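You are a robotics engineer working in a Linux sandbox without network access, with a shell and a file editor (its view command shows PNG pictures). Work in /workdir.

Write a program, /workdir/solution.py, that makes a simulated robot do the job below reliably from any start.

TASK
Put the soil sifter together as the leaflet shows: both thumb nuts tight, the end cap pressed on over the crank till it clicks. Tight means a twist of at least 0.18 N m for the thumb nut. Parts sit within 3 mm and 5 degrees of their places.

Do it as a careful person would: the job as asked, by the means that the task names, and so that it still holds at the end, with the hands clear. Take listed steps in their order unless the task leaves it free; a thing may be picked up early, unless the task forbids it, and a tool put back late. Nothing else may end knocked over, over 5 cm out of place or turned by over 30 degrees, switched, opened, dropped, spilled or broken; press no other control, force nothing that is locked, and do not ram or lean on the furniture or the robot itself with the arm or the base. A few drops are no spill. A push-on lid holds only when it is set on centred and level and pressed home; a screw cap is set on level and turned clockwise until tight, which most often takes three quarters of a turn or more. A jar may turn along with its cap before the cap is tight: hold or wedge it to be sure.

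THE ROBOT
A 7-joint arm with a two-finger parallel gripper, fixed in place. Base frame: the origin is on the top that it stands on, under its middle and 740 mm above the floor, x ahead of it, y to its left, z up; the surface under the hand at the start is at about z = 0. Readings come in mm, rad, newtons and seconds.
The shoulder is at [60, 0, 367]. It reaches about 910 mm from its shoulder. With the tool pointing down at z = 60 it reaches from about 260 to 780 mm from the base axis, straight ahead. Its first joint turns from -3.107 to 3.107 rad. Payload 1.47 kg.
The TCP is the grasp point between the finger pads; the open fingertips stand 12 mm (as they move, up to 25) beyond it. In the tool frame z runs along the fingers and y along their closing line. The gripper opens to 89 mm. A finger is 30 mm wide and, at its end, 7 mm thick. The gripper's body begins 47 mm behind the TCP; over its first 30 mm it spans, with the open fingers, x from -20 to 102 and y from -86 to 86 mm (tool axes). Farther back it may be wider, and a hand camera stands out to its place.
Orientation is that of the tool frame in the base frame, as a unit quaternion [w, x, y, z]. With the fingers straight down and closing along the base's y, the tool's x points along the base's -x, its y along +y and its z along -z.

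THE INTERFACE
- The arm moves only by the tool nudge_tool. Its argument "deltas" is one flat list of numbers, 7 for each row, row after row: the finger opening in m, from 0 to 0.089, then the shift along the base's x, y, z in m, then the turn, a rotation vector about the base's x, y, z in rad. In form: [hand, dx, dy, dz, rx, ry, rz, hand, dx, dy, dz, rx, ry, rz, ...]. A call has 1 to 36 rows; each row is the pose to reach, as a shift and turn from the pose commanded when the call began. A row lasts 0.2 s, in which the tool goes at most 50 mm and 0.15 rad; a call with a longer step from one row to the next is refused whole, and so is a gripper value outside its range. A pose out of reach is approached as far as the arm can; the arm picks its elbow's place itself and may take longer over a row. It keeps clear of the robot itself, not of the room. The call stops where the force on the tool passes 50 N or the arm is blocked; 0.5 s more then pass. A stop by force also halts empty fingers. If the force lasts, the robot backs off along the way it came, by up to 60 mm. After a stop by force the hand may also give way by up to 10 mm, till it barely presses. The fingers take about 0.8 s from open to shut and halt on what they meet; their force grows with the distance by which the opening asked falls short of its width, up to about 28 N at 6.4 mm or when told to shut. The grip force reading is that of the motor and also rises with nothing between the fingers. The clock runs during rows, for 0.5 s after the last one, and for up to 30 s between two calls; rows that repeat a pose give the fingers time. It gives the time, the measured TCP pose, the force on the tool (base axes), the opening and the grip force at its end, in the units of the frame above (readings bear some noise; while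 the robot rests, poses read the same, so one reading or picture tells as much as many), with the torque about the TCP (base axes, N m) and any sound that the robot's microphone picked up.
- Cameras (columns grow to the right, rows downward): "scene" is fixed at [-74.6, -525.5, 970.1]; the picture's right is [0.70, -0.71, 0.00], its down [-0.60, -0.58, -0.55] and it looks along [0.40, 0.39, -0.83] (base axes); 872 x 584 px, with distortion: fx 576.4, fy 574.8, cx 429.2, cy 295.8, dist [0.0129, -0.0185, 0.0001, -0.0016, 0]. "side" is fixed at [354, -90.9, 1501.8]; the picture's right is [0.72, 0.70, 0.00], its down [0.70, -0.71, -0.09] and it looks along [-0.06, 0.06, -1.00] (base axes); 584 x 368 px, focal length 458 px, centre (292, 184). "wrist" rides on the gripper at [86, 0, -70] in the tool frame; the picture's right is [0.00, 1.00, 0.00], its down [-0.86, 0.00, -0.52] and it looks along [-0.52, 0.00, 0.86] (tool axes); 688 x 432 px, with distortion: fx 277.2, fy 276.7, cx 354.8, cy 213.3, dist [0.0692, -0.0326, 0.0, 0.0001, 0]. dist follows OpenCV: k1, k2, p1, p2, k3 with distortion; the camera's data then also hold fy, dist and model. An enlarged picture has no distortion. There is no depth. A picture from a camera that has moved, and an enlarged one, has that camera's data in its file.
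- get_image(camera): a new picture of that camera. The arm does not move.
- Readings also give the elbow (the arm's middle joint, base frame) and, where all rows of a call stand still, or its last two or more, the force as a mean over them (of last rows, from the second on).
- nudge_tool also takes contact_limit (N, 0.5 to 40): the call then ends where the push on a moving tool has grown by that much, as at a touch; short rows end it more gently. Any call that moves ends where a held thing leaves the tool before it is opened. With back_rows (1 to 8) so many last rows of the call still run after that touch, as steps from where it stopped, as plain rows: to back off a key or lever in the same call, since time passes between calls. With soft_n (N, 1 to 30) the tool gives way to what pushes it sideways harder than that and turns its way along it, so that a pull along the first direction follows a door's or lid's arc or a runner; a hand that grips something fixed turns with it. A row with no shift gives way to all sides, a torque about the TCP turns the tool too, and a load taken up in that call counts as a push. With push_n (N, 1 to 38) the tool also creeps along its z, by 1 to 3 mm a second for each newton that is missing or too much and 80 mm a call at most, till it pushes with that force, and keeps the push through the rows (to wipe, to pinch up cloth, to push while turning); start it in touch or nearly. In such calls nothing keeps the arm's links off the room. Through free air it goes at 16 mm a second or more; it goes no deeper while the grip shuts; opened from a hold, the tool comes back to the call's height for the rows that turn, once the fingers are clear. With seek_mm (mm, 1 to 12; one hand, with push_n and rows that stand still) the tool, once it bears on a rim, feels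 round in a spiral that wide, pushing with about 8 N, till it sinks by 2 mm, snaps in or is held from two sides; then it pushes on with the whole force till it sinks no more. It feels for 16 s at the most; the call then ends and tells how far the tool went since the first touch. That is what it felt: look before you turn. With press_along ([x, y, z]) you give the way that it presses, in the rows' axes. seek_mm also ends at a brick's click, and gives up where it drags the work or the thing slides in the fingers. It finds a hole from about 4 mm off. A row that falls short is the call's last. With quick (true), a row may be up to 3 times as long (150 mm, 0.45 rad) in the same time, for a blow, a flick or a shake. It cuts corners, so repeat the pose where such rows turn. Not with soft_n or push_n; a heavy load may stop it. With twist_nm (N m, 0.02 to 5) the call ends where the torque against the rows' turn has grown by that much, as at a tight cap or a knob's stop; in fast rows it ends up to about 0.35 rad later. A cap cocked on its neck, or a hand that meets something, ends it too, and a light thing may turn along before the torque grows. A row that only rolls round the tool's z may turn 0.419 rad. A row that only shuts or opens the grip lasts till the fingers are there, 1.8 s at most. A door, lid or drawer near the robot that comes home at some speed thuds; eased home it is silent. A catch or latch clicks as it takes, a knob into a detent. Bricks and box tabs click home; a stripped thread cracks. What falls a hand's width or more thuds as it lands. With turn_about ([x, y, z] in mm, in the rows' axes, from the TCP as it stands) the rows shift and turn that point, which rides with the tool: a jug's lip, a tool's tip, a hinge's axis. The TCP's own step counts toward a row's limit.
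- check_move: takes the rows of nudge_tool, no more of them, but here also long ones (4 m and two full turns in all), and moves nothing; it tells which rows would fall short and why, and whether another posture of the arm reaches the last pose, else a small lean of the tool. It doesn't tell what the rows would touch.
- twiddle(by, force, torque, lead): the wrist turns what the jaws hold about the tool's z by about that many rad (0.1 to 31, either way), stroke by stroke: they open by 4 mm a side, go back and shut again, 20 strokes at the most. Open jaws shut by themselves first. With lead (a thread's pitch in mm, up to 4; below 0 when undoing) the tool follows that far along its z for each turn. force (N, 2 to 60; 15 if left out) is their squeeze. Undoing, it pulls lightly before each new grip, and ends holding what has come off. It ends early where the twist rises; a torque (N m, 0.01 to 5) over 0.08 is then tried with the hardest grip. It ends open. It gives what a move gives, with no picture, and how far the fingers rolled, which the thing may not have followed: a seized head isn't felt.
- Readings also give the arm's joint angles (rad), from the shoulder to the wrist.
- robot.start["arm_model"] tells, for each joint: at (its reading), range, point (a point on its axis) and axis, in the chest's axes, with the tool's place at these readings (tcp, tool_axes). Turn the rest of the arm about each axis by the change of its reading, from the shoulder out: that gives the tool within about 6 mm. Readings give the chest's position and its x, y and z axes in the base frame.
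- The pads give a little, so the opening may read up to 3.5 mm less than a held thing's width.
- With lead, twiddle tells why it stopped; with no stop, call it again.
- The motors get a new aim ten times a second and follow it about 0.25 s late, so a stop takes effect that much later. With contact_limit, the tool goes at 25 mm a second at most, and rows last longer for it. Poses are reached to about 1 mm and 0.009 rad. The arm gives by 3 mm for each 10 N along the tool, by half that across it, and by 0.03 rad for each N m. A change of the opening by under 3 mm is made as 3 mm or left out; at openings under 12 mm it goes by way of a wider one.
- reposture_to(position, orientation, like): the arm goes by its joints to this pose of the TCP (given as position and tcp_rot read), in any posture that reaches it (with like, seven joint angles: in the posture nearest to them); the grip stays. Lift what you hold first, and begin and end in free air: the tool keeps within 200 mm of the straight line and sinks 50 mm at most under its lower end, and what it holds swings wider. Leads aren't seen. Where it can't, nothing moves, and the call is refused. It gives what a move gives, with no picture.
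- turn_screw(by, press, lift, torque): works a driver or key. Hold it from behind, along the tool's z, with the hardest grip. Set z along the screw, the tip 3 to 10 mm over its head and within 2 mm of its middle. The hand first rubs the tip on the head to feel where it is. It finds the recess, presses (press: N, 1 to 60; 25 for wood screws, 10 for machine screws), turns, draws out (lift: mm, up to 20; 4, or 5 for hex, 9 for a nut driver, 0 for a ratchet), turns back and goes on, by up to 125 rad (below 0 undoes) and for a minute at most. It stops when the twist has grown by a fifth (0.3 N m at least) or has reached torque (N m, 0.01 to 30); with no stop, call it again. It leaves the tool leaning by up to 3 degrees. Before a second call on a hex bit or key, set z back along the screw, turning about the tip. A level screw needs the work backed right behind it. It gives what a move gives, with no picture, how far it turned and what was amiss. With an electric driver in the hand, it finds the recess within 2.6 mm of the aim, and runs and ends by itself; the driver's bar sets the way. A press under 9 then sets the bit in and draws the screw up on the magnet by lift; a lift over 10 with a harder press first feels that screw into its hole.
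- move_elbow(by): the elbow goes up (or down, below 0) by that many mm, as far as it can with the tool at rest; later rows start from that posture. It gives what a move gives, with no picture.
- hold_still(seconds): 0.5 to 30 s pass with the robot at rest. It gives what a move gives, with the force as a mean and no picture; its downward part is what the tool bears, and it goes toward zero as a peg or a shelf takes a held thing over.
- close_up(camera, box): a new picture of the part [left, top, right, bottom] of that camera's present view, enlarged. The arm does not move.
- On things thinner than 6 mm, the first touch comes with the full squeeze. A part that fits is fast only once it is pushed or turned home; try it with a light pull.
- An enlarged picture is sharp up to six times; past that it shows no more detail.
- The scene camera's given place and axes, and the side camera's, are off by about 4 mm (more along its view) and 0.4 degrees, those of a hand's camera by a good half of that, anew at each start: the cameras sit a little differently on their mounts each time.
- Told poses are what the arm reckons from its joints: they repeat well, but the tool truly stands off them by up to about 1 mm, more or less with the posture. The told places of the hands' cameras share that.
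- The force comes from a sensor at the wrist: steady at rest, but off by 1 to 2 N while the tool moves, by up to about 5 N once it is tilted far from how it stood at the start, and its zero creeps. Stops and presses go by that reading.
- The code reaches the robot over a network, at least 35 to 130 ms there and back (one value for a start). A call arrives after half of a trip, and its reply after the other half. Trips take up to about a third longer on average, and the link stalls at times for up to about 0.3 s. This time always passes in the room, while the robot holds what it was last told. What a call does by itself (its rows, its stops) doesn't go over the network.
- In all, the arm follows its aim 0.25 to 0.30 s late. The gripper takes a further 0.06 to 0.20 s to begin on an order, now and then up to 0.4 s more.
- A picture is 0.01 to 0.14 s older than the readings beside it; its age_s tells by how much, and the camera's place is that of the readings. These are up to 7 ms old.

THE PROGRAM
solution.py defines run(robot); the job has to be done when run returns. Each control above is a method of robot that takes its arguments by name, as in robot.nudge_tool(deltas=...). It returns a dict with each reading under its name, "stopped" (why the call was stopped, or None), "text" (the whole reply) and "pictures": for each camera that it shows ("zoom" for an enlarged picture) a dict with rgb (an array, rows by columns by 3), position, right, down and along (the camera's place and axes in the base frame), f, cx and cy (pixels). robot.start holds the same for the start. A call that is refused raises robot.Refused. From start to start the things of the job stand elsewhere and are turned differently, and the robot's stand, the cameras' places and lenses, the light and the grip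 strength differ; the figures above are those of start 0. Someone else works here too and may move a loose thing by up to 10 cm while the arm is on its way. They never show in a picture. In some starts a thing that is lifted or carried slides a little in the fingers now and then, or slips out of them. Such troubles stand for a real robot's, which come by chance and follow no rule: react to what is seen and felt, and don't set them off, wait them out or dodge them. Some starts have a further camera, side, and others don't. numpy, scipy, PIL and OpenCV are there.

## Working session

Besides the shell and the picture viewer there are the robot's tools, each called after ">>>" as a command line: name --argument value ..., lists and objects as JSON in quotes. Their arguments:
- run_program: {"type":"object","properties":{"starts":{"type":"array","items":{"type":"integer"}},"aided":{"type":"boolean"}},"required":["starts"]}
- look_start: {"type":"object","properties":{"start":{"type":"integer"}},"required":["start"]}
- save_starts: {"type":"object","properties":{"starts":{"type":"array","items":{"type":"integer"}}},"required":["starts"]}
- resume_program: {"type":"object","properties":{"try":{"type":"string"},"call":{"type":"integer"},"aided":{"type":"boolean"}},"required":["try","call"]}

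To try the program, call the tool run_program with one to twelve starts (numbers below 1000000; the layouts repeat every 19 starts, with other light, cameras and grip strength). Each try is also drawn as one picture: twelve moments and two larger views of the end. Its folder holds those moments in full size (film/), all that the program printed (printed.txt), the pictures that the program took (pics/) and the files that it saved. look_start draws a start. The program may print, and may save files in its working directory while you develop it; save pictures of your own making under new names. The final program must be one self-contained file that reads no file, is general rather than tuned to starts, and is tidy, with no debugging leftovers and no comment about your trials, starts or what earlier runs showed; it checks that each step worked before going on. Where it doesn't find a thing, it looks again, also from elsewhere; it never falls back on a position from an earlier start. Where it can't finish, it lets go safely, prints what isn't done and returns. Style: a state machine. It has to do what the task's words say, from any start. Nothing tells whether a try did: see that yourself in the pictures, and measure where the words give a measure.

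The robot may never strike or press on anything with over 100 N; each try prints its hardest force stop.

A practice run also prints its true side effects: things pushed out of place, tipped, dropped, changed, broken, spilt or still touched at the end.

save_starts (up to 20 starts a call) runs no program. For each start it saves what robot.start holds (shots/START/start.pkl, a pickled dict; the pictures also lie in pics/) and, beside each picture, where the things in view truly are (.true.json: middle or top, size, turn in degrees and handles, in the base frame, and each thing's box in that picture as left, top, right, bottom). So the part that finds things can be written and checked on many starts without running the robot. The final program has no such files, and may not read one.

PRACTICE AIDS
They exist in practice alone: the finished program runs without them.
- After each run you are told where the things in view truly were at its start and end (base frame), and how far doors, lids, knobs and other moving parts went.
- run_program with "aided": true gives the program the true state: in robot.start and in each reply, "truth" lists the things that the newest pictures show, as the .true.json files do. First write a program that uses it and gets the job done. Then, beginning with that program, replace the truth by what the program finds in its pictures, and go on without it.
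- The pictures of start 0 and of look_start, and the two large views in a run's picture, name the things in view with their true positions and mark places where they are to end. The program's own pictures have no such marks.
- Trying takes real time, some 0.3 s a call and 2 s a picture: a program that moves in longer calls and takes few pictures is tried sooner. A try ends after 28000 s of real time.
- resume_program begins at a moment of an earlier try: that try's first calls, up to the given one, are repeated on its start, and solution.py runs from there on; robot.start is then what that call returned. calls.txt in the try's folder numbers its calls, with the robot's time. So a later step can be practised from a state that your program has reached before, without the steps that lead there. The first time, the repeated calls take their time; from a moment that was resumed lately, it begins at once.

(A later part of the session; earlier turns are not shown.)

View /workdir/runs/028_start95/pics/205_zoom.png

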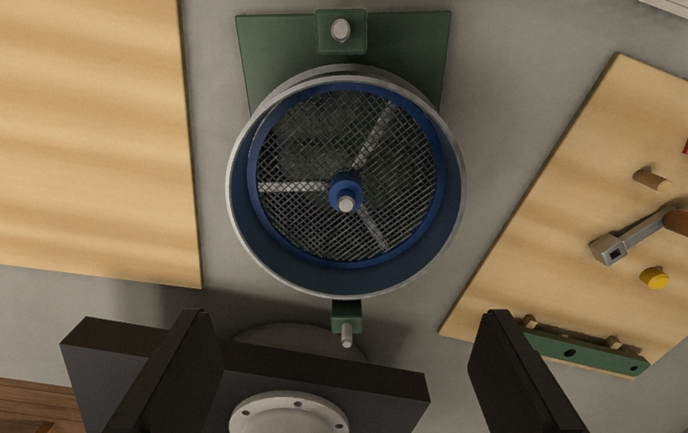

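```bash
cd /workdir && ls runs/028_start95/pics | tr '\n' ' '; cat src/c_vision.py
```

```text
000_scene.json 000_scene.png 000_side.json 000_side.png 000_wrist.json 000_wrist.png 004_zoom.json 004_zoom.png 008_zoom.json 008_zoom.png 011_zoom.json 011_zoom.png 015_zoom.json 015_zoom.png 018_zoom.json 018_zoom.png 022_zoom.json 022_zoom.png 026_zoom.json 026_zoom.png 029_zoom.json 029_zoom.png 033_zoom.json 033_zoom.png 037_zoom.json 037_zoom.png 040_zoom.json 040_zoom.png 044_zoom.json 044_zoom.png 047_zoom.json 047_zoom.png 052_zoom.json 052_zoom.png 056_zoom.json 056_zoom.png 060_zoom.json 060_zoom.png 064_zoom.json 064_zoom.png 068_zoom.json 068_zoom.png 072_zoom.json 072_zoom.png 076_zoom.json 076_zoom.png 079_zoom.json 079_zoom.png 083_zoom.json 083_zoom.png 086_zoom.json 086_zoom.png 090_zoom.json 090_zoom.png 094_zoom.json 094_zoom.png 100_zoom.json 100_zoom.png 110_zoom.json 110_zoom.png 112_zoom.json 112_zoom.png 116_zoom.json 116_zoom.png 125_zoom.json 125_zoom.png 128_zoom.json 128_zoom.png 132_zoom.json 132_zoom.png 136_zoom.json 136_zoom.png 139_zoom.json 139_zoom.png 142_zoom.json 142_zoom.png 147_zoom.json 147_zoom.png 157_zoom.json 157_zoom.png 159_zoom.json 159_zoom.png 162_zoom.json 162_zoom.png 173_zoom.json 173_zoom.png 175_zoom.json 175_zoom.png 180_zoom.json 180_zoom.png 190_zoom.json 190_zoom.png 192_zoom.json 192_zoom.png 195_zoom.json 195_zoom.png 205_zoom.json 205_zoom.png 207_zoom.json 207_zoom.png 215_zoom.json 215_zoom.png 223_zoom.json 223_zoom.png 229_zoom.json 229_zoom.png 231_zoom.json 231_zoom.png 233_zoom.json 233_zoom.png 235_zoom.json 235_zoom.png 237_zoom.json 237_zoom.png 239_zoom.json 239_zoom.png 241_zoom.json 241_zoom.png 243_zoom.json 243_zoom.png 246_zoom.json 246_zoom.png 248_zoom.json 248_zoom.png 250_zoom.json 250_zoom.png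 

# ---------------------------------------------------------------- seeing

NARROWING = np.array([0.6, 0.45, 0.35, 0.25, 0.18, 0.13])


def camera_pose(picture):
    axes = np.stack([picture["right"], picture["down"], picture["along"]], 1)
    return pose(Rotation.from_matrix(axes).as_matrix(), picture["position"])


class View:
    """A picture of the hand camera, without distortion.

    mount is how the camera truly sits on the tool; hand is the surface of the fingers and of their load.
    """

    def __init__(self, picture, tool, mount, opening):
        self.tool, self.camera = tool, tool @ mount
        self.focal, self.centre = picture["f"], np.array([picture["cx"], picture["cy"]]) - 0.5
        self.rgb = picture["rgb"]
        self.size = np.array(self.rgb.shape[1::-1])
        self.hand = finger_shape(opening).moved(tool)
        self.tone = np.log(cv2.GaussianBlur(self.rgb.astype(np.float32), (0, 0), 0.8) + 25)

    def local(self, points):
        return (points - self.camera[:3, 3]) @ self.camera[:3, :3]

    def pixels(self, local):
        return self.focal * local[..., :2] / np.maximum(local[..., 2:], 1.0) + self.centre

    def project(self, points):
        return self.pixels(self.local(points))

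    def ray(self, pixel):
        flat = (np.asarray(pixel, float) - self.centre) / self.focal
        return np.concatenate([flat, np.ones(flat.shape[:-1] + (1,))], -1) @ self.camera[:3, :3].T

    def on_level(self, pixel, z):
        ray = self.ray(pixel)
        return self.camera[:3, 3] + ray * (z - self.camera[2, 3]) / np.minimum(ray[..., 2:], -1e-6)

    def shows(self, pixels, border=0):
        return ((pixels > border) & (pixels < self.size - 1 - border)).all(-1)

    def grain(self, point):
        """Millimetres to a pixel at a point."""
        return max(self.local(point)[2], 1.0) / self.focal

    def facing(self, faces):
        local = self.local(faces)
        return local[((normals(local) * local[:, 0]).sum(1) < 0) & (local[..., 2].min(1) > 5)]

    def silhouette(self, shape):
        mask = np.zeros(self.rgb.shape[:2], np.uint8)
        for corners in np.clip(self.pixels(self.facing(shape.faces)) * 8, -1e6, 1e6).astype(np.int32):
            cv2.fillConvexPoly(mask, corners, 1, cv2.LINE_8, 3)
        return mask > 0

    def hidden(self, points, faces):
        """Which points lie behind any of the faces."""
        local, faces = self.local(points), self.facing(faces)
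        spots, corners = self.pixels(local).astype(np.float32), self.pixels(faces).astype(np.float32)
        low, high = corners.min(1), corners.max(1)
        u, v = spots[:, :1], spots[:, 1:]
        point, face = np.nonzero((u >= low[:, 0]) & (u <= high[:, 0]) & (v >= low[:, 1]) & (v <= high[:, 1]))
        rim, to_spot = (np.roll(corners, -1, 1) - corners)[face], spots[point, None] - corners[face]
        inside = (rim[..., 0] * to_spot[..., 1] - rim[..., 1] * to_spot[..., 0] <= 1e-3).all(1)
        point, face = point[inside], face[inside]
        out = normals(faces)[face]
        share = (out * faces[face, 0]).sum(1) / np.minimum((out * local[point]).sum(1), -1e-9)
        behind = np.zeros(len(points), bool)
        behind[point[(1 - share) * local[point, 2] > 0.6]] = True
        return behind

    def outline(self, shape, others, most):
        """Points on the visible edges of a shape: their places, edges, shares along them and picture normals."""
        front = ((self.camera[:3, 3] - shape.edges.mean(1))[:, None] * shape.sides).sum(-1) > 0
        ends = self.local(shape.edges)
        live = np.nonzero(((front[:, 0] != front[:, 1]) | (shape.creased & front.any(1))) & (ends[..., 2].min(1) > 5))[0]
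        ends = self.pixels(ends[live])
        run = ends[:, 1] - ends[:, 0]
        length = np.linalg.norm(run, axis=1) + 1e-9
        weight = np.minimum(length, 900) * (self.shows(ends, -100).any(1) | (length > 200))
        total = np.cumsum(np.r_[0, weight])
        marks = np.arange(0.5, total[-1], max(3.0, total[-1] / most))
        slot = np.searchsorted(total, marks) - 1
        edge, share = live[slot], (marks - total[slot]) / weight[slot]
        points = shape.edges[edge, 0] + share[:, None] * (shape.edges[edge, 1] - shape.edges[edge, 0])
        across = np.c_[-run[slot, 1], run[slot, 0]] / length[slot, None]
        keep = np.nonzero(self.shows(self.project(points), 5))[0]
        if len(shape.faces):
            keep = keep[~self.hidden(points[keep], np.concatenate([shape.faces, others.faces, self.hand.faces]))]
        return points[keep], edge[keep], share[keep], across[keep]

    def steps(self, pixels, across, reach, count=4):
        """The strongest steps of tone along each normal: their offsets in pixels and their weights."""
        offsets = np.arange(-reach - 2, reach + 3, dtype=np.float32)
        line = pixels[:, None] + offsets[:, None] * across[:, None]
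        along = np.c_[across[:, 1], -across[:, 0]][:, None]
        lanes = [cv2.remap(self.tone, (line + k * along).astype(np.float32), None, cv2.INTER_LINEAR,
                           borderMode=cv2.BORDER_REPLICATE) for k in (-2, 0, 2)]
        tone = sum(lanes) / 3
        slope = np.linalg.norm(tone[:, 2:] - tone[:, :-2], axis=-1) / 2
        sideways = np.linalg.norm(lanes[2] - lanes[0], axis=-1)[:, 2:-2] / 4
        left, middle, right = slope[:, :-2], slope[:, 1:-1], slope[:, 2:]
        strength = np.where((middle > left) & (middle >= right), np.maximum(middle - 1.5 * sideways - 0.004, 0), 0)
        fine = offsets[2:-2] + 0.5 * (left - right) / np.minimum(left - 2 * middle + right, -1e-9)
        best = np.argsort(-strength * (1 - 0.5 * (offsets[2:-2] / reach) ** 2), axis=1)[:, :count]
        strength = np.take_along_axis(strength, best, 1)
        return np.clip(np.take_along_axis(fine, best, 1), -reach - 1, reach + 1), strength / (strength + 0.025)


class Match:
    """The edge points of a posed shape in one view, with the picture's steps near them."""

    def __init__(self, view, shape, place, others, reach, most):
        points, self.edge, self.share, self.across = view.outline(shape.moved(place), others, most)
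        self.view, self.points = view, apply(inverse(place), points)
        self.grain = view.grain(points.mean(0)) if len(points) else 1.0
        if len(points):
            pixels = view.project(points)
            offsets, self.weights = view.steps(pixels, self.across, int(np.clip(reach / self.grain, 3, 60)))
            self.marks = offsets + (pixels * self.across).sum(1)[:, None]

    def misses(self, place):
        return self.marks - (self.view.project(apply(place, self.points)) * self.across).sum(1)[:, None]

    def pull(self, place, spread):
        """For each point: the miss in mm, its weight, and its slope against a shift of the point."""
        misses = self.misses(place)
        belief = self.weights * np.exp(-0.5 * (misses / max(spread / self.grain, 0.8)) ** 2)
        total = belief.sum(1)
        local = self.view.local(apply(place, self.points))
        slope = np.c_[self.across, -(self.across * local[:, :2]).sum(1) / local[:, 2]] * self.view.focal / local[:, 2:]
        weight = total / (total + 0.25) * min(1.0, 150 / len(total)) / (0.5 + spread) ** 2
        return self.grain * (belief * misses).sum(1) / (total + 1e-9), weight, self.grain * slope

    def support(self, place):
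        return (np.minimum(1, 2 * self.weights) * np.exp(-0.5 * (self.misses(place) / max(0.3 / self.grain, 1.1)) ** 2)).max(1)


def fit(shape, place, views, reaches=(6, 3, 1.5), slack=(20, 20, 20, 1, 1, 1), others=None, most=500, pivot=None, axes=None):
    """Moves a shape until its edges lie on those of the pictures; gives its pose and the share of edges that agree.

    slack tells how far it may shift (mm) and turn (rad) about the pivot, in the base's axes or the given ones.
    Each view has a little play of its own.
    """
    others, begin = others or Shape(), place
    pivot = shape.faces.mean((0, 1)) if pivot is None else pivot
    stiffness = np.diag(1 / np.square(np.r_[slack, np.full(3 * len(views), 0.25 if len(views) > 1 else 0.01)]))
    if axes is not None:
        both = np.kron(np.eye(2), axes)
        stiffness[:6, :6] = both @ stiffness[:6, :6] @ both.T
    plays = np.zeros((len(views), 3))
    for reach in reaches:
        matches = [(i, Match(view, shape, shift(*plays[i]) @ place, others, reach, most)) for i, view in enumerate(views)]
        matches = [(i, match) for i, match in matches if len(match.points) > 5]
        if not matches:
            return place, 0.0
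        for spread in reach * NARROWING:
            middle = apply(place, pivot)
            drift = np.r_[middle - apply(begin, pivot), turn_vector(place[:3, :3] @ begin[:3, :3].T), plays.ravel()]
            matrix, vector = stiffness.copy(), -stiffness @ drift
            for i, match in matches:
                miss, weight, slope = match.pull(shift(*plays[i]) @ place, spread)
                slope = slope @ match.view.camera[:3, :3].T
                rows = np.zeros((len(miss), len(drift)))
                rows[:, :6] = np.c_[slope, np.cross(apply(place, match.points) - middle, slope)]
                rows[:, 6 + 3 * i:9 + 3 * i] = slope
                matrix += rows.T @ (rows * weight[:, None])
                vector += rows.T @ (weight * miss)
            step = np.linalg.solve(matrix, vector)
            place = shift(*(middle + step[:3])) @ pose(turn(step[3:6])) @ shift(*-middle) @ place
            plays = plays + step[6:].reshape(-1, 3)
    return place, float(np.concatenate([match.support(shift(*plays[i]) @ place) for i, match in matches]).mean())


def calibrate(shape, place, views, mount):
    """Finds how the hand camera truly sits, from views of the open fingers and of a shape that stands on the table."""
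    stiffness = np.diag(1 / np.square([30, 30, 1, 0.002, 0.002, 1, 3, 3, 3, 0.006, 0.006, 0.006]))
    place, total = pose(about_z(heading(place[:3, 0])), place[:3, 3] * (1, 1, 0)), np.zeros(12)
    for reach in (7, 5, 3, 2, 1.2):
        matches = [(Match(view, shape, place, Shape(), reach, 700), None) for view in views]
        matches += [(Match(view, finger_edges(), view.tool, Shape(), reach, 100), view.tool) for view in views]
        for spread in reach * NARROWING:
            matrix, vector = stiffness.copy(), -stiffness @ total
            for match, tool in (entry for entry in matches if len(entry[0].points) > 5):
                at = place if tool is None else tool
                miss, weight, slope = match.pull(at, spread)
                points, outer = apply(at, match.points), slope @ match.view.camera[:3, :3].T * (tool is None)
                rows = np.c_[outer, np.cross(points - place[:3, 3], outer), -slope, -np.cross(match.view.local(points), slope)]
                matrix += rows.T @ (rows * weight[:, None])
                vector += rows.T @ (weight * miss)
            step = np.linalg.solve(matrix, vector)
            total += step
            place = pose(turn(step[3:6]) @ place[:3, :3], place[:3, 3] + step[:3])
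            mount = mount @ pose(turn(step[9:]), step[6:9])
            for view in views:
                view.camera = view.tool @ mount
    return pose(about_z(heading(place[:3, 0])), place[:3, 3] * (1, 1, 0)), mount
```

View /workdir/runs/028_start95/pics/229_zoom.png

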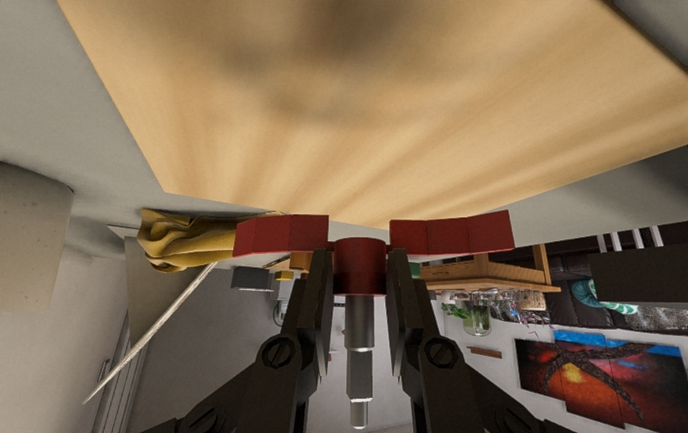

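```bash
cd /workdir && cat dev/base.py; cat runs/028_start95/pics/229_zoom.json | head -c 900; echo; cat src/i_grip.py
```

```text
import math, time, pickle
import numpy as np, cv2
from scipy.spatial.transform import Rotation as Rot

def q2R(q): return Rot.from_quat([q[1],q[2],q[3],q[0]]).as_matrix()
def R2q(R):
    x,y,z,w=Rot.from_matrix(R).as_quat(); return [float(w),float(x),float(y),float(z)]
def Rz(a): return Rot.from_rotvec([0,0,a]).as_matrix()
def Ry(a): return Rot.from_rotvec([0,a,0]).as_matrix()
def Rx(a): return Rot.from_rotvec([a,0,0]).as_matrix()
DOWN=np.diag([-1.,1,-1])
def short(r):
    return ' | '.join(l for l in r['text'].split('\n') if not l.startswith(('chest','elbow','tcp_rot','joints allow')))
class A:
    def __init__(s,robot):
        s.r=robot; s.g=robot.start['opening']/1000 if robot.start['opening']<88 else 0.089; s.take(robot.start)
    def take(s,r):
        s.last=r; s.p=np.array(r['position'],float); s.R=q2R(r['tcp_rot']); return r
    def go(s,p=None,R=None,g=None,step=40,rstep=0.14,hold=0,**kw):
        p=s.p if p is None else np.array(p,float); R=s.R if R is None else R
        if g is not None: s.g=g/1000
        while True:
            d=p-s.p; rv=Rot.from_matrix(R@s.R.T).as_rotvec()
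            n=max(1,math.ceil(np.linalg.norm(d)/step),math.ceil(np.linalg.norm(rv)/rstep))
            m=min(n,36-hold); rows=[]
            for i in list(range(1,m+1))+[m]*hold: rows+=[s.g,*(d*i/n/1000),*(rv*i/n)]
            s.take(s.r.nudge_tool(deltas=[float(v) for v in rows],**kw))
            if s.last['stopped']:
                print('STOP',s.last['stopped']); return s.last
            if m==n:
                if np.linalg.norm(s.p-p)>4 and not kw: print('SHORT',p,short(s.last))
                return s.last
    def rel(s,d=(0,0,0),rv=(0,0,0),g=None,n=1,hold=0,**kw):
        if g is not None: s.g=g/1000
        rows=[]
        for i in list(range(1,n+1))+[n]*hold: rows+=[s.g,*(np.array(d)*i/n/1000),*(np.array(rv)*i/n)]
        return s.take(s.r.nudge_tool(deltas=[float(v) for v in rows],**kw))
    def repo(s,p,R,like=None):
        kw={} if like is None else dict(like=[float(v) for v in like])
        try: return s.take(s.r.reposture_to(position=[float(v) for v in p],orientation=R2q(R),**kw))
        except s.r.Refused as e: print('REFUSED',e)
CAMP=np.array([86,0,-70.]); CAMA=np.array([-0.5168,0,0.8561])
def look_pose(target,dist,yaw,pitch):
    R=Rz(yaw)@Ry(pitch)@DOWN
    cam=np.array(target,float)-dist*(R@CAMA)
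    return cam-R@CAMP,R
def project(cam,P):
    d=np.atleast_2d(P)-cam['position']
    z=d@cam['along']; x=d@cam['right']/z; y=d@cam['down']/z
    if 'dist' in cam:
        k1,k2,p1,p2,k3=cam['dist']; r2=x*x+y*y; k=1+k1*r2+k2*r2*r2+k3*r2**3
        x,y=x*k+2*p1*x*y+p2*(r2+2*x*x),y*k+p1*(r2+2*y*y)+2*p2*x*y
    return np.stack([cam['f']*x+cam['cx'],cam.get('fy',cam['f'])*y+cam['cy']],1)
def wcam(a):
    w=dict(a.r.start['pictures']['wrist']); R0=q2R(a.r.start['tcp_rot']); p0=np.array(a.r.start['position'])
    T=a.R@R0.T
    w['position']=a.p+T@(w['position']-p0)
    for k in('right','down','along'): w[k]=T@w[k]
    return w
def zoom(a,P,k,cam='wrist'):
    c=wcam(a) if cam=='wrist' else a.r.start['pictures'][cam]; H,W=c['rgb'].shape[:2]
    u,v=project(c,np.array(P,float))[0]; w,h=W/2/k,H/2/k
    u=min(max(u,w),W-w); v=min(max(v,h),H-h)
    return a.r.close_up(camera=cam,box=[float(u-w),float(v-h),float(u+w),float(v+h)])
def rotv(v):
    return cv2.Rodrigues(np.asarray(v,float))[0]
def logR(R):
    return Rot.from_matrix(R).as_rotvec()
class Kin:
    def __init__(s,start):
        m=start['arm_model']; o=np.array(start['chest position'])
        s.q0=np.array(m['at']); s.lim=np.array(m['range']); s.pt=np.array(m['point'])+o
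        s.ax=np.array(m['axis']); s.ax/=np.linalg.norm(s.ax,axis=1)[:,None]
        s.p0=np.array(m['tcp'])+o; s.R0=q2R(start['tcp_rot'])
    def fk(s,q):
        R=np.eye(3); t=np.zeros(3); P=np.zeros((7,3)); X=np.zeros((7,3))
        for i in range(7):
            P[i]=R@s.pt[i]+t; X[i]=R@s.ax[i]
            R=R@rotv(s.ax[i]*(q[i]-s.q0[i])); t=P[i]-R@s.pt[i]
        return R@s.p0+t,R@s.R0,P,X
    def ik(s,p,R,q,free=(0,1,3,4,5,6)):
        q=np.array(q,float); free=list(free)
        for it in range(40):
            p1,R1,P,X=s.fk(q); e=np.r_[(p-p1)/300,logR(R@R1.T)]
            if e@e<1e-8: return q
            J=np.vstack([np.cross(X,p1-P).T/300,X.T])[:,free]
            dq=J.T@np.linalg.solve(J@J.T+1e-4*np.eye(6),e)
            q[free]+=dq*min(1,0.5/np.abs(dq).max())
        return None
    def nominal(s,p,R):
        q=s.ik(np.array(p,float),R,[math.atan2(p[1],p[0]-60),0,0,2.0,0,1.1,0])
        if q is None: return None
        q[6]=(q[6]+math.pi)%(2*math.pi)-math.pi
        return q
SH=np.array([60,0,367.]); UP=np.array([52.5,0,293.]); FO=np.array([-77.5,0,342.5]); HA=np.array([-76,0,246.8]); R00=np.diag([-1.,-1,1])
LO=np.array([-3.054,-2.024,-3.054,-0.052,-3.054,-1.658,-3.054]); HI=np.array([3.054,2.059,3.054,3.159,3.054,3.106,3.054])
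def bz(a):
    c,s=np.cos(a),np.sin(a); M=np.zeros(np.shape(a)+(3,3)); M[...,0,0]=c;M[...,1,1]=c;M[...,0,1]=-s;M[...,1,0]=s;M[...,2,2]=1; return M
def by(a):
    c,s=np.cos(a),np.sin(a); M=np.zeros(np.shape(a)+(3,3)); M[...,0,0]=c;M[...,2,2]=c;M[...,0,2]=s;M[...,2,0]=-s;M[...,1,1]=1; return M
def wrap(a): return (a+np.pi)%(2*np.pi)-np.pi
def fk(q):
    q=np.asarray(q,float)
    R3=bz(q[...,0])@by(q[...,1])@bz(q[...,2]); R4=R3@by(q[...,3]); R6=R4@bz(q[...,4])@by(q[...,5])
    E=SH+R3@UP; W=E+R4@FO
    return W+R6@HA,R6@bz(q[...,6])@R00,E,W
def postures(p,R,margin=0.1,n=160):
    q7=np.linspace(-3.05,3.05,n); R6=R@R00@bz(-q7); d=p-R6@HA-SH
    c=((d*d).sum(1)-UP@UP-FO@FO)/2/np.linalg.norm(UP)/np.linalg.norm(FO)
    ok=np.abs(c)<1; q7,R6,d,c=q7[ok],R6[ok],d[ok],c[ok]; out=[]
    off=math.atan2(UP[0],UP[2])-math.atan2(FO[0],FO[2])
    q4=np.arccos(c)+off; d4=by(-q4)@UP+FO; d6=np.einsum('nji,nj->ni',R6,d); s5=-d6[:,1]/d4[:,0]
    ok=np.abs(s5)<1; q7,R6,q4,d4,d6,s5=q7[ok],R6[ok],q4[ok],d4[ok],d6[ok],s5[ok]
    for q5 in (np.arcsin(s5),wrap(np.pi-np.arcsin(s5))):
        q6=wrap(np.arctan2(d4[:,0]*np.cos(q5),d4[:,2])-np.arctan2(d6[:,0],d6[:,2]))
        R3=R6@by(-q6)@bz(-q5)@by(-q4)
        for sg in(1,-1):
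            out.append(np.stack([np.arctan2(sg*R3[:,1,2],sg*R3[:,0,2]),sg*np.arccos(np.clip(R3[:,2,2],-1,1)),np.arctan2(sg*R3[:,2,1],-sg*R3[:,2,0]),q4,q5,q6,q7],1))
    Q=np.concatenate(out)
    return Q[((Q>LO+margin)&(Q<HI-margin)).all(1)]
def best(p,R):
    Q=postures(np.array(p,float),R)
    if not len(Q): return None
    E=fk(Q)[2]; cost=-E[:,2]/100+0.15*Q[:,2]**2+0.2*Q[:,4]**2+(np.maximum(0,0.5-np.minimum(Q-LO,HI-Q))**2).sum(1)*8
    return Q[np.argmin(cost)]
{"position": [387.0, 120.8, 114.1], "right": [-0.8662, -0.4981, -0.0387], "down": [-0.1902, 0.2572, 0.9474], "along": [-0.462, 0.8281, -0.3176], "f": 273.3, "cx": 358.5, "cy": 213.3, "age_s": 0.036}


# ---------------------------------------------------------------- planning the holds

BACK = 60.0
LIFT = 70.0
LET_GO = 14.0
STEEPEST = 1.1


class Grasp:
    """A hold on a part: the tool's pose in the part's frame, the part's width there, and the opening to come with."""

    def __init__(self, tool, width, opening, direct):
        self.tool, self.width, self.opening, self.direct = tool, width, opening, direct

    def load(self, kind):
        return carry(inverse(self.tool), kind.balls)


def padded_hand(opening):
    return np.vstack([finger_balls(opening), palm_balls(opening) + (0, 0, 0, 4)])


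def cheapest_first(entries, surcharge):
    """Yields items by their cost plus a surcharge, which is only worked out where it may matter."""
    found = []
    for cost, item in sorted(entries, key=lambda entry: entry[0]):
        while found and found[0][0] < cost + 0.6:
            yield found.pop(0)[1]
        cost += surcharge(item)
        if cost < math.inf:
            found = sorted(found + [(cost, item)], key=lambda entry: entry[0])
    yield from (item for _, item in found)


class Holds:
    """Plans how to take a part, where to set it down for a new hold, and how to hold it at its seat."""

    def __init__(self, bench, part):
        self.bench, self.part, self.kind = bench, part, part.kind
        self.ground, self.things = bench.ground(), bench.things(part) + PEDESTAL + COLUMN
        self.planner = Planner([TABLE] + bench.things(part))
        self.efforts = {}

    def seating(self, grasp):
        """The easiest of the part's like turns at its seat for a hold: its cost, and the turn."""
        part, options = self.part, [(math.inf, np.eye(4))]
        folds = self.kind.folds or 24
        for turned in (spin(2 * PI * i / folds) for i in range(folds)):
            tool = self.bench.stand @ part.seat @ turned @ grasp.tool
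            key = tuple(np.round(tool[:3, :2].ravel(), 2)) + tuple(np.round(tool[:3, 3]))
            if key not in self.efforts:
                sweep = [tool @ spin(angle) for angle in ((0, 0.3, 0.6, 0.9) if self.kind is NUT else (0,))]
                room = clearance(carry(np.array(sweep), padded_hand(grasp.width + LET_GO)), self.things).min()
                above = shift(z=part.hover + 35 - part.seat[2, 3]) @ tool
                self.efforts[key] = self.planner.effort(above, sweep) + max(0.0, 6 - room) / 4 if room > 0.5 else math.inf
            options.append((self.efforts[key], turned))
        return min(options, key=lambda option: option[0])

    def access(self, tools, width):
        """For holds on the part as it lies: what the nearness of other things costs, and the openings to come with."""
        tools = self.part.place @ tools
        own = [solid.moved(self.part.place) for solid in self.kind.solids]
        cost, opening = np.full(len(tools), np.inf), np.zeros(len(tools))
        floor = clearance(carry(tools, padded_hand(width)), self.ground, 5.0)
        live = np.nonzero(floor > 0.9)[0]
        if len(live):
            live = live[clearance(carry(tools[live], padded_hand(width + 3)), own + self.things, 5.0) > 0.7]
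        for toll, spare in ((0, 26), (0.4, 16), (1.2, 9)) if len(live) else ():
            way = tools[live, None] @ np.array([shift(z=-back) for back in (0, 15, 35, BACK)])
            balls = carry(way, padded_hand(width + spare))
            room = np.minimum(clearance(balls, self.things + own, 8.0), clearance(balls, self.ground, 8.0) + 3).min(1)
            price = np.where((room > 1.4) & (clearance(balls[:, 0], self.ground, 5.0) > 0.9), toll + (8 - room) / 5, np.inf)
            better = price < cost[live]
            cost[live[better]], opening[live[better]] = price[better], width + spare
        return cost + np.maximum(0, 2 - floor) / 2, opening

    def way_up(self, tool):
        """How far the part has to be drawn sideways before it can be lifted past what overhangs it; None if it can't be."""
        balls = carry(self.part.place, self.kind.balls)
        overhangs = PEDESTAL + COLUMN + self.bench.walls()
        lifts = np.array([shift(z=z) for z in np.linspace(6, LIFT, 8)])
        slides = [np.zeros(3)] + [length * direction(angle) for length in (12, 24, 36, 50) for angle in AROUND[::2]]
        for slide in slides:
            if clearance(carry(shift(*slide) @ lifts, balls), overhangs, 10.0).min() > 5:
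                if not slide.any() or clearance(carry(shift(*slide) @ tool, padded_hand(30)), self.things) > 3:
                    return slide
        return None

    def reach(self, grasp):
        """How awkward a hold is for the arm; those that went wrong before count as worse."""
        tool = self.part.place @ grasp.tool
        again = sum(gap(tool, other)[0] < 15 and gap(tool, other)[1] < 0.5 for other in self.part.failed)
        return self.planner.effort(tool @ shift(z=-BACK), [tool, shift(z=LIFT) @ tool]) + 3 * again

    def direct(self):
        """Yields the holds along the part's axis in which it can go straight to its seat."""
        site, entries = self.kind.sites[0], []
        for side in site.headings if tilt(self.part.place) < 0.8 else ():
            rises = np.array([0, 2, 3.6])
            tools = np.array([pose(about_z(side) @ DOWN, (0, 0, site.heights[0] + rise + fingertip(site.width))) for rise in rises])
            cost, opening = self.access(tools, site.width)
            best = (cost + rises / 2).argmin()
            if cost[best] < math.inf:
                blind = 2.5 * (self.kind is CRANK and side == 0)
                entries.append((cost[best] + blind, Grasp(tools[best], site.width, opening[best], True)))
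        return cheapest_first(entries, lambda grasp: self.reach(grasp) + self.seating(grasp)[0])

    def landing(self, tools, width):
        """For holds of one attitude: the cost of setting the part down, and which of its directions then points up."""
        kind, tool_up = self.kind, -tools[0, :3, 2]
        hand = carry(tools, np.vstack([padded_hand(width), padded_hand(width + LET_GO)]))
        goals = [(kind.rests[0], 0, kind.wobble), (tool_up, 14, 0)]
        if norm(tool_up[:2]) > 0.1:
            goals.append((unit(tool_up * (1, 1, 0)), 6, kind.wobble / 2))
        costs, ups = [], []
        for goal, toll, wobble in goals:
            apart = angle_between(goal, tool_up)
            for left in {0, min(apart, wobble / 2), min(apart, wobble)}:
                up = turn(left * unit(np.cross(goal, tool_up))) @ goal
                drop = np.maximum(0, (kind.corners @ up).min() - (hand[..., :3] @ up - hand[..., 3]).min(-1))
                costs.append(toll + 3 * left + 1.5 * (apart - left) ** 2 + drop / 3 + 20 * (drop > 8) + 20 * (apart - left > STEEPEST))
                ups.append(up)
        return np.min(costs, 0), np.array(ups)[np.argmin(costs, 0)]

    def pads(self, site, rot):
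        """For an attitude of the hand: tool poses whose pads cover a site, and how many mm of it they cover."""
        place, middle = self.part.place, np.array([site.x, 0, np.mean(site.heights)])
        rise = place[2, :3] @ rot
        sunk = (finger_balls(site.width + 9)[:, :3] - fingertip(site.width) * Z) @ rise
        height = apply(place, middle)[2] - apply(place, self.kind.corners)[:, 2].min() + sunk.min() - 1.8
        spots = np.array([(x, 0, min(14, (height + x * rise[0]) / -rise[2]) - less) for x in range(-12, 13, 3) for less in (0, 2, 4.5, 9)])
        on_pad = (np.arange(*site.heights) + 0.5 - middle[2])[:, None] * rot[2] - spots[:, None]
        cover = ((np.abs(on_pad[..., 0]) < 14) & (on_pad[..., 2] < -1) & (on_pad[..., 2] > -33)).sum(1)
        return np.array([pose(rot, middle + rot @ (spot - fingertip(site.width) * Z)) for spot in spots[cover >= 5]]), cover[cover >= 5]

    def slanted(self):
        """Yields holds from any side in which the part can be set down in a better way or place."""
        entries = []
        for site in self.kind.sites:
            for side, slant in itertools.product(site.headings, np.arange(-18, 18) * PI / 18):
                rot = about_z(side) @ about_y(slant) @ DOWN
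                rise = self.part.place[2, :3] @ rot
                lean = math.acos(np.clip(-rise[2], -1, 1))
                tools, cover = self.pads(site, rot) if lean < STEEPEST and abs(rise[1]) < 0.42 else ((), ())
                if len(tools) and len(postures(self.part.place @ tools[0])):
                    cost = self.landing(tools, site.width)[0] + np.maximum(0, 14 - cover) / 3 + 1.5 * lean ** 2 + 3 * abs(rise[1])
                    entries.append((cost.min(), (tools, cost, site.width)))
        chosen = []
        for least, (tools, cost, width) in sorted(entries, key=lambda entry: entry[0]):
            if len(chosen) > 60 and least > sorted(price for price, _ in chosen)[30]:
                break
            price, opening = self.access(tools, width)
            best = (cost + price).argmin()
            if price[best] < math.inf:
                chosen.append((cost[best] + price[best], Grasp(tools[best], width, opening[best], False)))
        return cheapest_first(chosen, self.reach)

    def grasps(self):
        """Yields holds, with the slide that must come before the lift."""
        for plans in (self.direct, self.slanted):
            for grasp in itertools.islice(plans(), 3):
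                slide = self.way_up(self.part.place @ grasp.tool)
                if slide is not None:
                    yield grasp, slide

    def touchdown(self, grasp, spot, side):
        """The tool pose at which the part or the fingers meet a board at a spot, with the tool's y at a heading."""
        place = pose(swing(self.landing(grasp.tool[None], grasp.width)[1][0], Z)) @ shift(*-self.kind.middle)
        place = spin(side - heading((place @ grasp.tool)[:3, 1])) @ place
        low = min(apply(place, self.kind.corners)[:, 2].min(), apply(place @ grasp.tool, finger_balls(grasp.width)[:, :3])[:, 2].min())
        return shift(spot[0], spot[1], BOARD_TOP - low) @ place @ grasp.tool

    def touchdowns(self, grasp, tool):
        """Yields unlike ways to put the part on a free spot, the handiest from a tool pose first, as functions of the hold."""
        edge = min(self.kind.radius + 25, 80)
        grid = [(x, y, BOARD_TOP) for x in range(-120, 121, 30) for y in range(-120, 121, 30) if abs(x) < 160 - edge and abs(y) < 150 - edge]
        spots = np.concatenate([apply(place, grid) for _, place in self.bench.boards])
        free = clearance(np.c_[spots + 10 * Z, np.full(len(spots), self.kind.radius)][:, None], self.things)
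        cost = np.abs(range_from(spots, SHOULDER) - 430) / 120 + range_from(spots, tool[:3, 3]) / 500 + np.maximum(0, 60 - free) / 12
        lying = self.landing(grasp.tool[None], grasp.width)[1][0, 2] < 0.8
        entries = [(cost[i] + abs(wrap(side - heading(tool[:3, 1]))) / 4 + 4 * lying * abs(math.sin(side - heading(spots[i] - SHOULDER))),
                    (spots[i], side)) for i in np.argsort(cost)[:14] if free[i] > 8 for side in AROUND[::2]]
        given = []

        def fresh(spot, side):
            return all(range_from(spot, other) > 100 or abs(wrap(side - other_side)) > 0.7 for other, other_side in given)

        def effort(entry):
            down = self.touchdown(grasp, *entry)
            if not fresh(*entry) or clearance(carry(down, padded_hand(grasp.width + LET_GO)), self.things) < 10:
                return math.inf
            return self.planner.effort(shift(z=LIFT) @ down, [down, down @ shift(z=-BACK)])

        for spot, side in cheapest_first(entries, effort):
            if fresh(spot, side):
                given.append((spot, side))
                yield functools.partial(self.touchdown, spot=spot, side=side)
```

```bash
cd /workdir && for s in 67 81 87 98 107; do echo "=== $s"; grep -B7 -A9 SETBACK runs/028_start$s/log.txt | grep -v regrip | cut -c1-190; done | head -150
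```

```text
=== 67
[ 674.2 #399] CHECK thumb nut q [-0.2 -0.1 -0.7  2.5 -0.1  0.8  0.6] real 1287
[ 676.8 #402]   fit stand v66 score 0.71/0.71/0.71 n1 moved [ 0.1  0.7 -0.4] at [ 307.9 -211.6   67.1] yaw 90.9 tilt 0.1 | err [ 0.9  1.4 -0.9] true yaw -89.0 tilt 0
[ 678.1 #404]   fit thumb nut v67 score 0.88 moved [-0.6  0.8  0. ] at [ 308.7 -306.4  135.1] yaw 103.3 tilt 0.0 | err [ 0.7  0.6 -0.9] true yaw -152.0 tilt 0
[ 678.1 #404]   sits [-0.6  0.8  0. ] tilt 0.1
[ 678.1 #404] PICK thumb nut q [-0.2 -0.1 -0.7  2.5 -0.1  0.8  0.6] real 1291
[ 678.1 #404]   grasp direct True w 29 open 55.0 lean 0 cam [-0.99 -0.17 -0.01] at [ 277. -478.   35.] slide [0. 0. 0.] 1.2s
[ 684.5 #408]   fit thumb nut v68 score 0.89 moved [-0.4  0.4  0.1] at [ 276.5 -478.    16.2] yaw -50.4 tilt 0.4 | err [ 0.5  1.  -0.8] true yaw 85.0 tilt 0
[ 690.8 #412] SETBACK the fingers missed the thumb nut
[ 690.8 #412] RECOVER thumb nut q [-1.1  0.7 -0.1  2.   0.1  0.5  1.7] real 1300
[ 695.5 #414] FIND thumb nut q [-1.   0.5 -0.1  2.   0.1  0.6  1.8] real 1303
[ 706.1 #421]   guess thumb nut half 213 contrast 0.77 at [ 347. -483.   24.] 8.8s
[ 722.9 #427]   guess thumb nut half 77 contrast 0.78 at [ 347. -480.   17.] 1.8s
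[ 722.9 #427]   locate thumb nut v70 score 0.87 1.3s at [ 347.4 -481.5   15.8] yaw 71.0 tilt 0.2 | err [ 0.4  0.5 -1.2] true yaw 86.0 tilt 0
[ 722.9 #427] PICK thumb nut q [-1.   0.6 -0.   1.8  0.   0.7  0.8] real 1334
[ 722.9 #427]   grasp direct True w 29 open 55.0 lean 0 cam [-0.75 -0.66 -0.  ] at [ 347. -482.   35.] slide [0. 0. 0.] 1.2s
[ 735.4 #434]   fit thumb nut v71 score 0.84 moved [-0.5  0.2  0.1] at [ 346.9 -481.4   15.9] yaw 71.1 tilt 0.2 | err [-0.1  0.6 -1.1] true yaw 86.0 tilt 0
[ 745.4 #440] INSERT thumb nut q [-0.3  0.9 -0.8  1.8  0.8  0.9  0.9] real 1352
=== 81
[  98.1 #46]   guess crank half 107 contrast 0.55 at [267. 568.  11.] 3.5s
[  98.1 #46]   locate crank v8 score 0.18 2.3s at [220.5 581.4  20.1] yaw -49.3 tilt 18.1 | err [-120.5 1055.4   -9.9] true yaw -162.0 tilt 8
[  98.1 #46]   guess crank half 759 contrast 0.65 at [ 314. -456.   26.] 6.6s
[  98.1 #46]   travel False to [ 339. -387.  146.] 0.9s
[  98.1 #46]   travel False to [ 332. -404.  179.] 0.9s
[  98.1 #46]   travel False to [ 321. -435.  179.] 0.9s
[  98.1 #46]   travel False to [ 265. -438.  176.] 0.8s
[  98.1 #46] SETBACK found no place to look from
[  98.1 #46] RECOVER  q [ 1.1  1.   0.2  1.1 -0.2  1.  -0.1] real 308
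[  98.1 #46] SURVEY  q [ 1.1  1.   0.2  1.1 -0.2  1.  -0.1] real 308
[ 115.3 #47]   travel False to [  29. -363.  415.] 1.2s
[ 140.0 #65]   guess stand half 700 contrast 0.69 at [275. -90.  68.] 2.0s
[ 140.0 #65]   locate stand v8 score 0.74 1.1s at [275.8 -92.3  68.2] yaw 89.2 tilt 0.1 | err [-0.2 -0.3  0.2] true yaw 89.0 tilt 0
[ 140.0 #65]   guess board half 620 contrast 0.74 at [ 313. -377.    4.] 0.6s
[ 140.0 #65]   guess board half 620 contrast 0.67 at [301. 200.   4.] 0.6s
[ 140.0 #65]   guess drum half 775 contrast 0.44 at [231. 137.  31.] 0.7s
[ 140.0 #65]   guess mesh half 771 contrast 0.78 at [398. 304.  15.] 0.3s
--
[ 320.3 #155] CHECK drum q [ 1.4  0.4 -2.   2.5 -2.6 -0.9  0.5] real 622
[ 323.3 #158]   fit stand v33 score 0.82/0.81/0.82 n1 moved [0.3 0.4 0.1] at [276.4 -91.2  67.7] yaw -91.0 tilt 0.1 | err [ 0.4  0.8 -0.3] true yaw 89.0 tilt 0
[ 324.7 #160]   fit drum v34 score 0.72 moved [ 0.7 -0.2  0.1] at [277.2 -91.4  83.7] yaw -30.8 tilt 0.4 | err [-0.8  0.6 -0.3] true yaw -151.0 tilt 0
[ 324.7 #160]   sits [0.4 1.  0.1] tilt 0.4
[ 324.7 #160] PICK mesh q [ 1.4  0.4 -2.   2.5 -2.6 -0.9  0.5] real 626
[ 324.7 #160]   grasp direct True w 24 open 50.0 lean 0 cam [ 0.93 -0.36  0.  ] at [397. 304.  41.] slide [0. 0. 0.] 0.8s
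[ 335.3 #165]   fit mesh v35 score 0.94 moved [ 0.6 -0.1  0.4] at [397.7 303.5  20.2] yaw -6.4 tilt 0.1 | err [-0.3  0.5  1.2] true yaw -170.0 tilt 0
[ 341.8 #169] SETBACK the fingers missed the mesh
[ 341.8 #169] RECOVER mesh q [ 0.7  0.6 -0.   2.3  0.   0.3  1.1] real 641
[ 346.5 #171] FIND mesh q [ 0.7  0.3 -0.   2.3  0.   0.5  1.1] real 644
[ 356.5 #179]   guess mesh half 241 contrast 0.76 at [334. 292.  10.] 0.2s
[ 364.1 #185]   guess mesh half 132 contrast 0.78 at [336. 293.  10.] 0.2s
[ 364.1 #185]   locate mesh v37 score 0.93 0.3s at [335.5 293.2  19.8] yaw -0.1 tilt 0.1 | err [-1.5  0.2  0.8] true yaw -164.0 tilt 0
[ 364.1 #185] PICK mesh q [ 1.1  0.1 -0.3  2.4  0.1  0.6  0.8] real 658
[ 364.1 #185]   grasp direct True w 24 open 50.0 lean 0 cam [ 0.26  0.97 -0.  ] at [335. 293.  41.] slide [0. 0. 0.] 0.8s
[ 370.6 #189]   fit mesh v38 score 0.97 moved [0.3 0.5 0. ] at [335.8 293.7  19.8] yaw -0.1 tilt 0.1 | err [-1.2  0.7  0.8] true yaw -164.0 tilt 0
[ 381.1 #195] INSERT mesh q [ 0.9  0.2 -0.1  2.5  0.1  0.4 -0.5] real 671
--
[ 477.9 #256]   guess paddle half 141 contrast 0.49 at [330. 173.  43.] 1.9s
[ 477.9 #256]   locate paddle v51 score 0.70 0.5s at [331.2 176.3  52.2] yaw 51.5 tilt 0.0 | err [-0.8  0.3  0.2] true yaw 51.0 tilt 0
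[ 477.9 #256] PICK paddle q [ 1.   0.  -0.4  2.4  0.   0.7 -0.2] real 776
[ 477.9 #256]   grasp direct True w 9 open 35.0 lean 0 cam [ 0.78 -0.62 -0.  ] at [331. 176.  94.] slide [0. 0. 0.] 0.2s
[ 485.8 #260]   fit paddle v52 score 0.71 moved [ 0.2 -0.5  0.1] at [331.5 175.9  52.2] yaw 51.4 tilt 0.2 | err [-0.5 -0.1  0.2] true yaw 51.0 tilt 0
[ 496.3 #266] INSERT paddle q [ 0.9 -0.2 -0.3  2.8 -0.1  0.5  1.3] real 788
[ 501.0 #267]       reposture_to [384.4, 98.1, 210.7] the held thing left the tool; the commanded pose is now the measured one 
[ 501.0 #267] SETBACK the part slipped from the fingers
[ 501.0 #267] RECOVER paddle q [ 0.1 -0.3  0.2  2.7  0.1  0.7  1.6] real 795
[ 502.2 #268] FIND paddle q [ 0.1 -0.3  0.2  2.7  0.1  0.7  1.6] real 796
[ 510.8 #275]   guess paddle half 245 contrast 0.70 at [338. 178.  21.] 3.8s
[ 520.8 #281]   guess paddle half 141 contrast 0.61 at [342. 179.  21.] 2.2s
[ 520.8 #281]   locate paddle v54 score 0.69 0.7s at [338.6 178.4  21.6] yaw -145.8 tilt 90.1 | err [-1.4  0.4 -0.4] true yaw 34.0 tilt 90
[ 520.8 #281] PICK paddle q [ 1.  -0.1 -0.1  2.8 -0.   0.5 -1.5] real 815
[ 520.8 #281]   grasp direct False w 13 open 39.0 lean 30 cam [-0.48  0.72 -0.5 ] at [327. 195.  42.] slide [0. 0. 0.] 3.6s
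[ 532.0 #285]   fit paddle v55 score 0.71 moved [ 0.4 -0.1 -0. ] at [339.1 178.4  21.7] yaw -146.1 tilt 90.0 | err [-0.9  0.4 -0.3] true yaw 34.0 tilt 90
[ 542.5 #291] SET_DOWN paddle q [ 0.9  0.2 -0.   2.6 -0.8  0.7 -0.6] real 834
=== 87
[ 293.1 #158]   fit drum v31 score 0.76 moved [ 0.2 -0.1  0.2] at [ 359.6 -211.3   84.1] yaw -96.2 tilt 0.5 | err [-0.4  0.7  0.1] true yaw 144.0 tilt 0
[ 293.1 #158]   sits [-0.1  0.7  0.2] tilt 0.5
[ 293.1 #158] PICK mesh q [-0.4 -0.2 -0.2  2.5 -0.1  0.8  0.6] real 566
[ 293.1 #158]   grasp direct True w 24 open 50.0 lean 0 cam [ 1.  -0.1  0. ] at [455. 161.  41.] slide [-10.39   6.     0.  ] 0.5s
[ 298.1 #162]   fit mesh v32 score 0.94 moved [0.8 0.1 0.1] at [455.4 161.4  19.7] yaw -5.0 tilt 0.1 | err [0.4 0.4 0.7] true yaw -174.0 tilt 0
[ 309.4 #169] INSERT mesh q [ 0.3  0.3  0.1  2.4 -0.1  0.4  0.5] real 580
[ 309.4 #169]   travel False to [ 359. -211.  218.] 0.3s
[ 309.4 #169] SETBACK found no way to carry the mesh
[ 309.4 #169] RECOVER mesh q [ 0.3  0.3  0.1  2.4 -0.1  0.4  0.5] real 580
[ 313.3 #170] INSERT mesh q [ 0.3  0.1  0.1  2.4 -0.   0.6  0.5] real 585
[ 317.1 #173]   held v33 score 0.80/0.80 slid [0.4 0.3 0.1] [-0.  -0.2 -0.2] at [ 359.4 -210.2  196.2] yaw -36.3 tilt 0.2 | err [ 0.4 -0.2  0.2] true yaw 155.0 tilt 0
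[ 318.4 #175]   fit stand v34 score 0.60/0.60/0.60 n1 moved [ 0.4 -0.1  0.1] at [ 360.6 -211.2   67.9] yaw 83.6 tilt 0.0 | err [-0.4  0.8 -0.1] true yaw -96.0 tilt 0
[ 318.4 #175]   fit drum v35 score 0.67 moved [ 0.1  0.4 -0. ] at [ 359.8 -211.3   84.1] yaw -95.9 tilt 0.8 | err [-0.2  0.7  0.1] true yaw 144.0 tilt 0
[ 321.7 #178]   held v36 score 0.81/0.81 slid [ 0. -0.  0.] [0.  0.1 0.2] at [ 360.1 -211.5  162.4] yaw -36.5 tilt 0.3 | err [0.1 0.5 0.4] true yaw 155.0 tilt 0
[ 321.7 #178]   fit stand v37 score 0.63/0.63/0.63 n2 moved [-0.1  0.1 -0.2] at [ 360.5 -211.2   67.7] yaw 83.5 tilt 0.1 | err [-0.5  0.8 -0.3] true yaw -96.0 tilt 0
[ 321.7 #178]   fit drum v38 score 0.63 moved [ 0.3 -0.2  0.2] at [ 359.8 -211.2   84.1] yaw -96.1 tilt 1.0 | err [-0.2  0.8  0.1] true yaw 144.0 tilt 0
[ 329.6 #179]      nudge [  0.     0.   -84.69] [0. 0. 0.] pos [360.4, -212.3, 102.7] F [0.1, -0.4, 0.8] Tz 0.0 open 23.8 stopped in row 34: the force on the tool 
=== 98
[ 246.6 #132] CHECK drum q [ 0.4 -0.2 -0.3  2.5 -0.1  0.8 -1.8] real 494
[ 249.1 #135]   fit stand v25 score 0.79/0.79/0.80 n1 moved [-0.   0.1 -0. ] at [430.2  38.7  67.4] yaw -141.9 tilt 0.1 | err [-1.8 -0.3 -0.6] true yaw -142.0 tilt 0
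[ 250.3 #137]   fit drum v26 score 0.73 moved [ 0.5  0.5 -0. ] at [430.5  38.2  83.4] yaw -82.0 tilt 0.3 | err [-1.5  0.2 -0.6] true yaw 158.0 tilt 0
[ 250.3 #137]   sits [ 0.   0.8 -0. ] tilt 0.4
[ 250.3 #137] PICK mesh q [ 0.4 -0.2 -0.3  2.5 -0.1  0.8 -1.8] real 498
[ 250.3 #137]   grasp direct True w 24 open 50.0 lean 0 cam [ 0.87 -0.49 -0.  ] at [305. 345.  41.] slide [0. 0. 0.] 0.7s
[ 258.1 #141]   fit mesh v27 score 0.95 moved [ 0.1 -0.3  0.2] at [305.2 344.8  19.4] yaw 0.2 tilt 0.1 | err [ 0.2 -0.2  0.4] true yaw -85.0 tilt 0
[ 264.7 #145] SETBACK the fingers missed the mesh
[ 264.7 #145] RECOVER mesh q [ 1.   0.5 -0.1  2.4  0.1  0.3  1.4] real 510
[ 269.3 #147] FIND mesh q [ 1.1  0.3 -0.1  2.4  0.1  0.4  1.4] real 513
[ 280.4 #155]   guess mesh half 241 contrast 0.74 at [273. 274.  10.] 0.2s
[ 287.0 #161]   guess mesh half 132 contrast 0.78 at [274. 274.  10.] 0.2s
[ 287.0 #161]   locate mesh v29 score 0.92 0.2s at [273.9 275.1  19.2] yaw -1.5 tilt 0.1 | err [-1.1  0.1  0.2] true yaw -92.0 tilt 0
[ 287.0 #161] PICK mesh q [ 0.8  0.2  0.1  2.4 -0.   0.5 -0.1] real 529
[ 287.0 #161]   grasp direct True w 24 open 50.0 lean 0 cam [ 0.52  0.85 -0.  ] at [274. 275.  41.] slide [0. 0. 0.] 0.6s
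[ 291.5 #165]   fit mesh v30 score 0.94 moved [0.2 0.1 0.1] at [274.1 275.1  19.3] yaw -2.0 tilt 0.1 | err [-0.9  0.1  0.3] true yaw -92.0 tilt 0
[ 301.5 #171] INSERT mesh q [ 0.9  0.1 -0.   2.7  0.   0.4 -0.1] real 542
=== 107
[ 532.7 #322]   fit stand v59 score 0.78/0.78/0.78 n1 moved [ 0.3 -0.  -0.2] at [332.7 -75.5  67.5] yaw -29.7 tilt 0.1 | err [ 0.7  0.5 -0.5] true yaw 150.0 tilt 0
[ 533.9 #324]   fit thumb nut v60 score 0.84 moved [-0.5 -0.1  0. ] at [250.3 -28.6 135.4] yaw -19.4 tilt 0.1 | err [ 0.3  0.4 -0.6] true yaw 86.0 tilt 0
[ 533.9 #324]   sits [-0.5 -0.1  0. ] tilt 0.0
[ 533.9 #324] PICK thumb nut q [ 0.7 -0.4 -0.7  2.6  2.8 -0.8  1.3] real 1074
[ 533.9 #324]   grasp direct True w 29 open 55.0 lean 0 cam [-0.9  -0.43  0.  ] at [ 293. -393.   36.] slide [0. 0. 0.] 1.3s
[ 548.4 #328]   travel True to [ 293. -393.   96.] 3.8s
[ 549.4 #330]   fit thumb nut v61 score 0.07 moved [-0.3  0.1 -0. ] at [ 293.1 -393.3   16.7] yaw -110.0 tilt 0.0 | err [71.1 66.7 -0.3] true yaw 176.0 tilt 0
[ 549.4 #330] SETBACK the thumb nut is not where it was
[ 549.4 #330] RECOVER thumb nut q [-0.8  0.4 -0.2  2.3  0.2  0.5  1.6] real 1089
[ 549.4 #330] FIND thumb nut q [-0.8  0.4 -0.2  2.3  0.2  0.5  1.6] real 1089
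[ 557.8 #337]   guess thumb nut half 213 contrast 0.76 at [ 222. -459.   24.] 4.6s
[ 569.9 #343]   guess thumb nut half 77 contrast 0.79 at [ 223. -459.   17.] 1.7s
[ 569.9 #343]   locate thumb nut v63 score 0.84 1.3s at [ 222.4 -459.5   16.9] yaw -109.2 tilt 0.2 | err [ 0.4  0.5 -0.1] true yaw 176.0 tilt 0
[ 569.9 #343] PICK thumb nut q [-1.2  0.4 -0.1  2.2  0.   0.6  1.3] real 1112
[ 569.9 #343]   grasp direct True w 29 open 55.0 lean 0 cam [ 0.83 -0.56 -0.  ] at [ 222. -460.   36.] slide [0. 0. 0.] 0.9s
[ 579.2 #347]   fit thumb nut v64 score 0.88 moved [-0.   0.1 -0. ] at [ 222.4 -459.4   16.8] yaw -109.2 tilt 0.2 | err [ 0.4  0.6 -0.2] true yaw 176.0 tilt 0
[ 588.8 #353] INSERT thumb nut q [-1.3  0.4  0.   2.2 -0.   0.5 -0.6] real 1128
```

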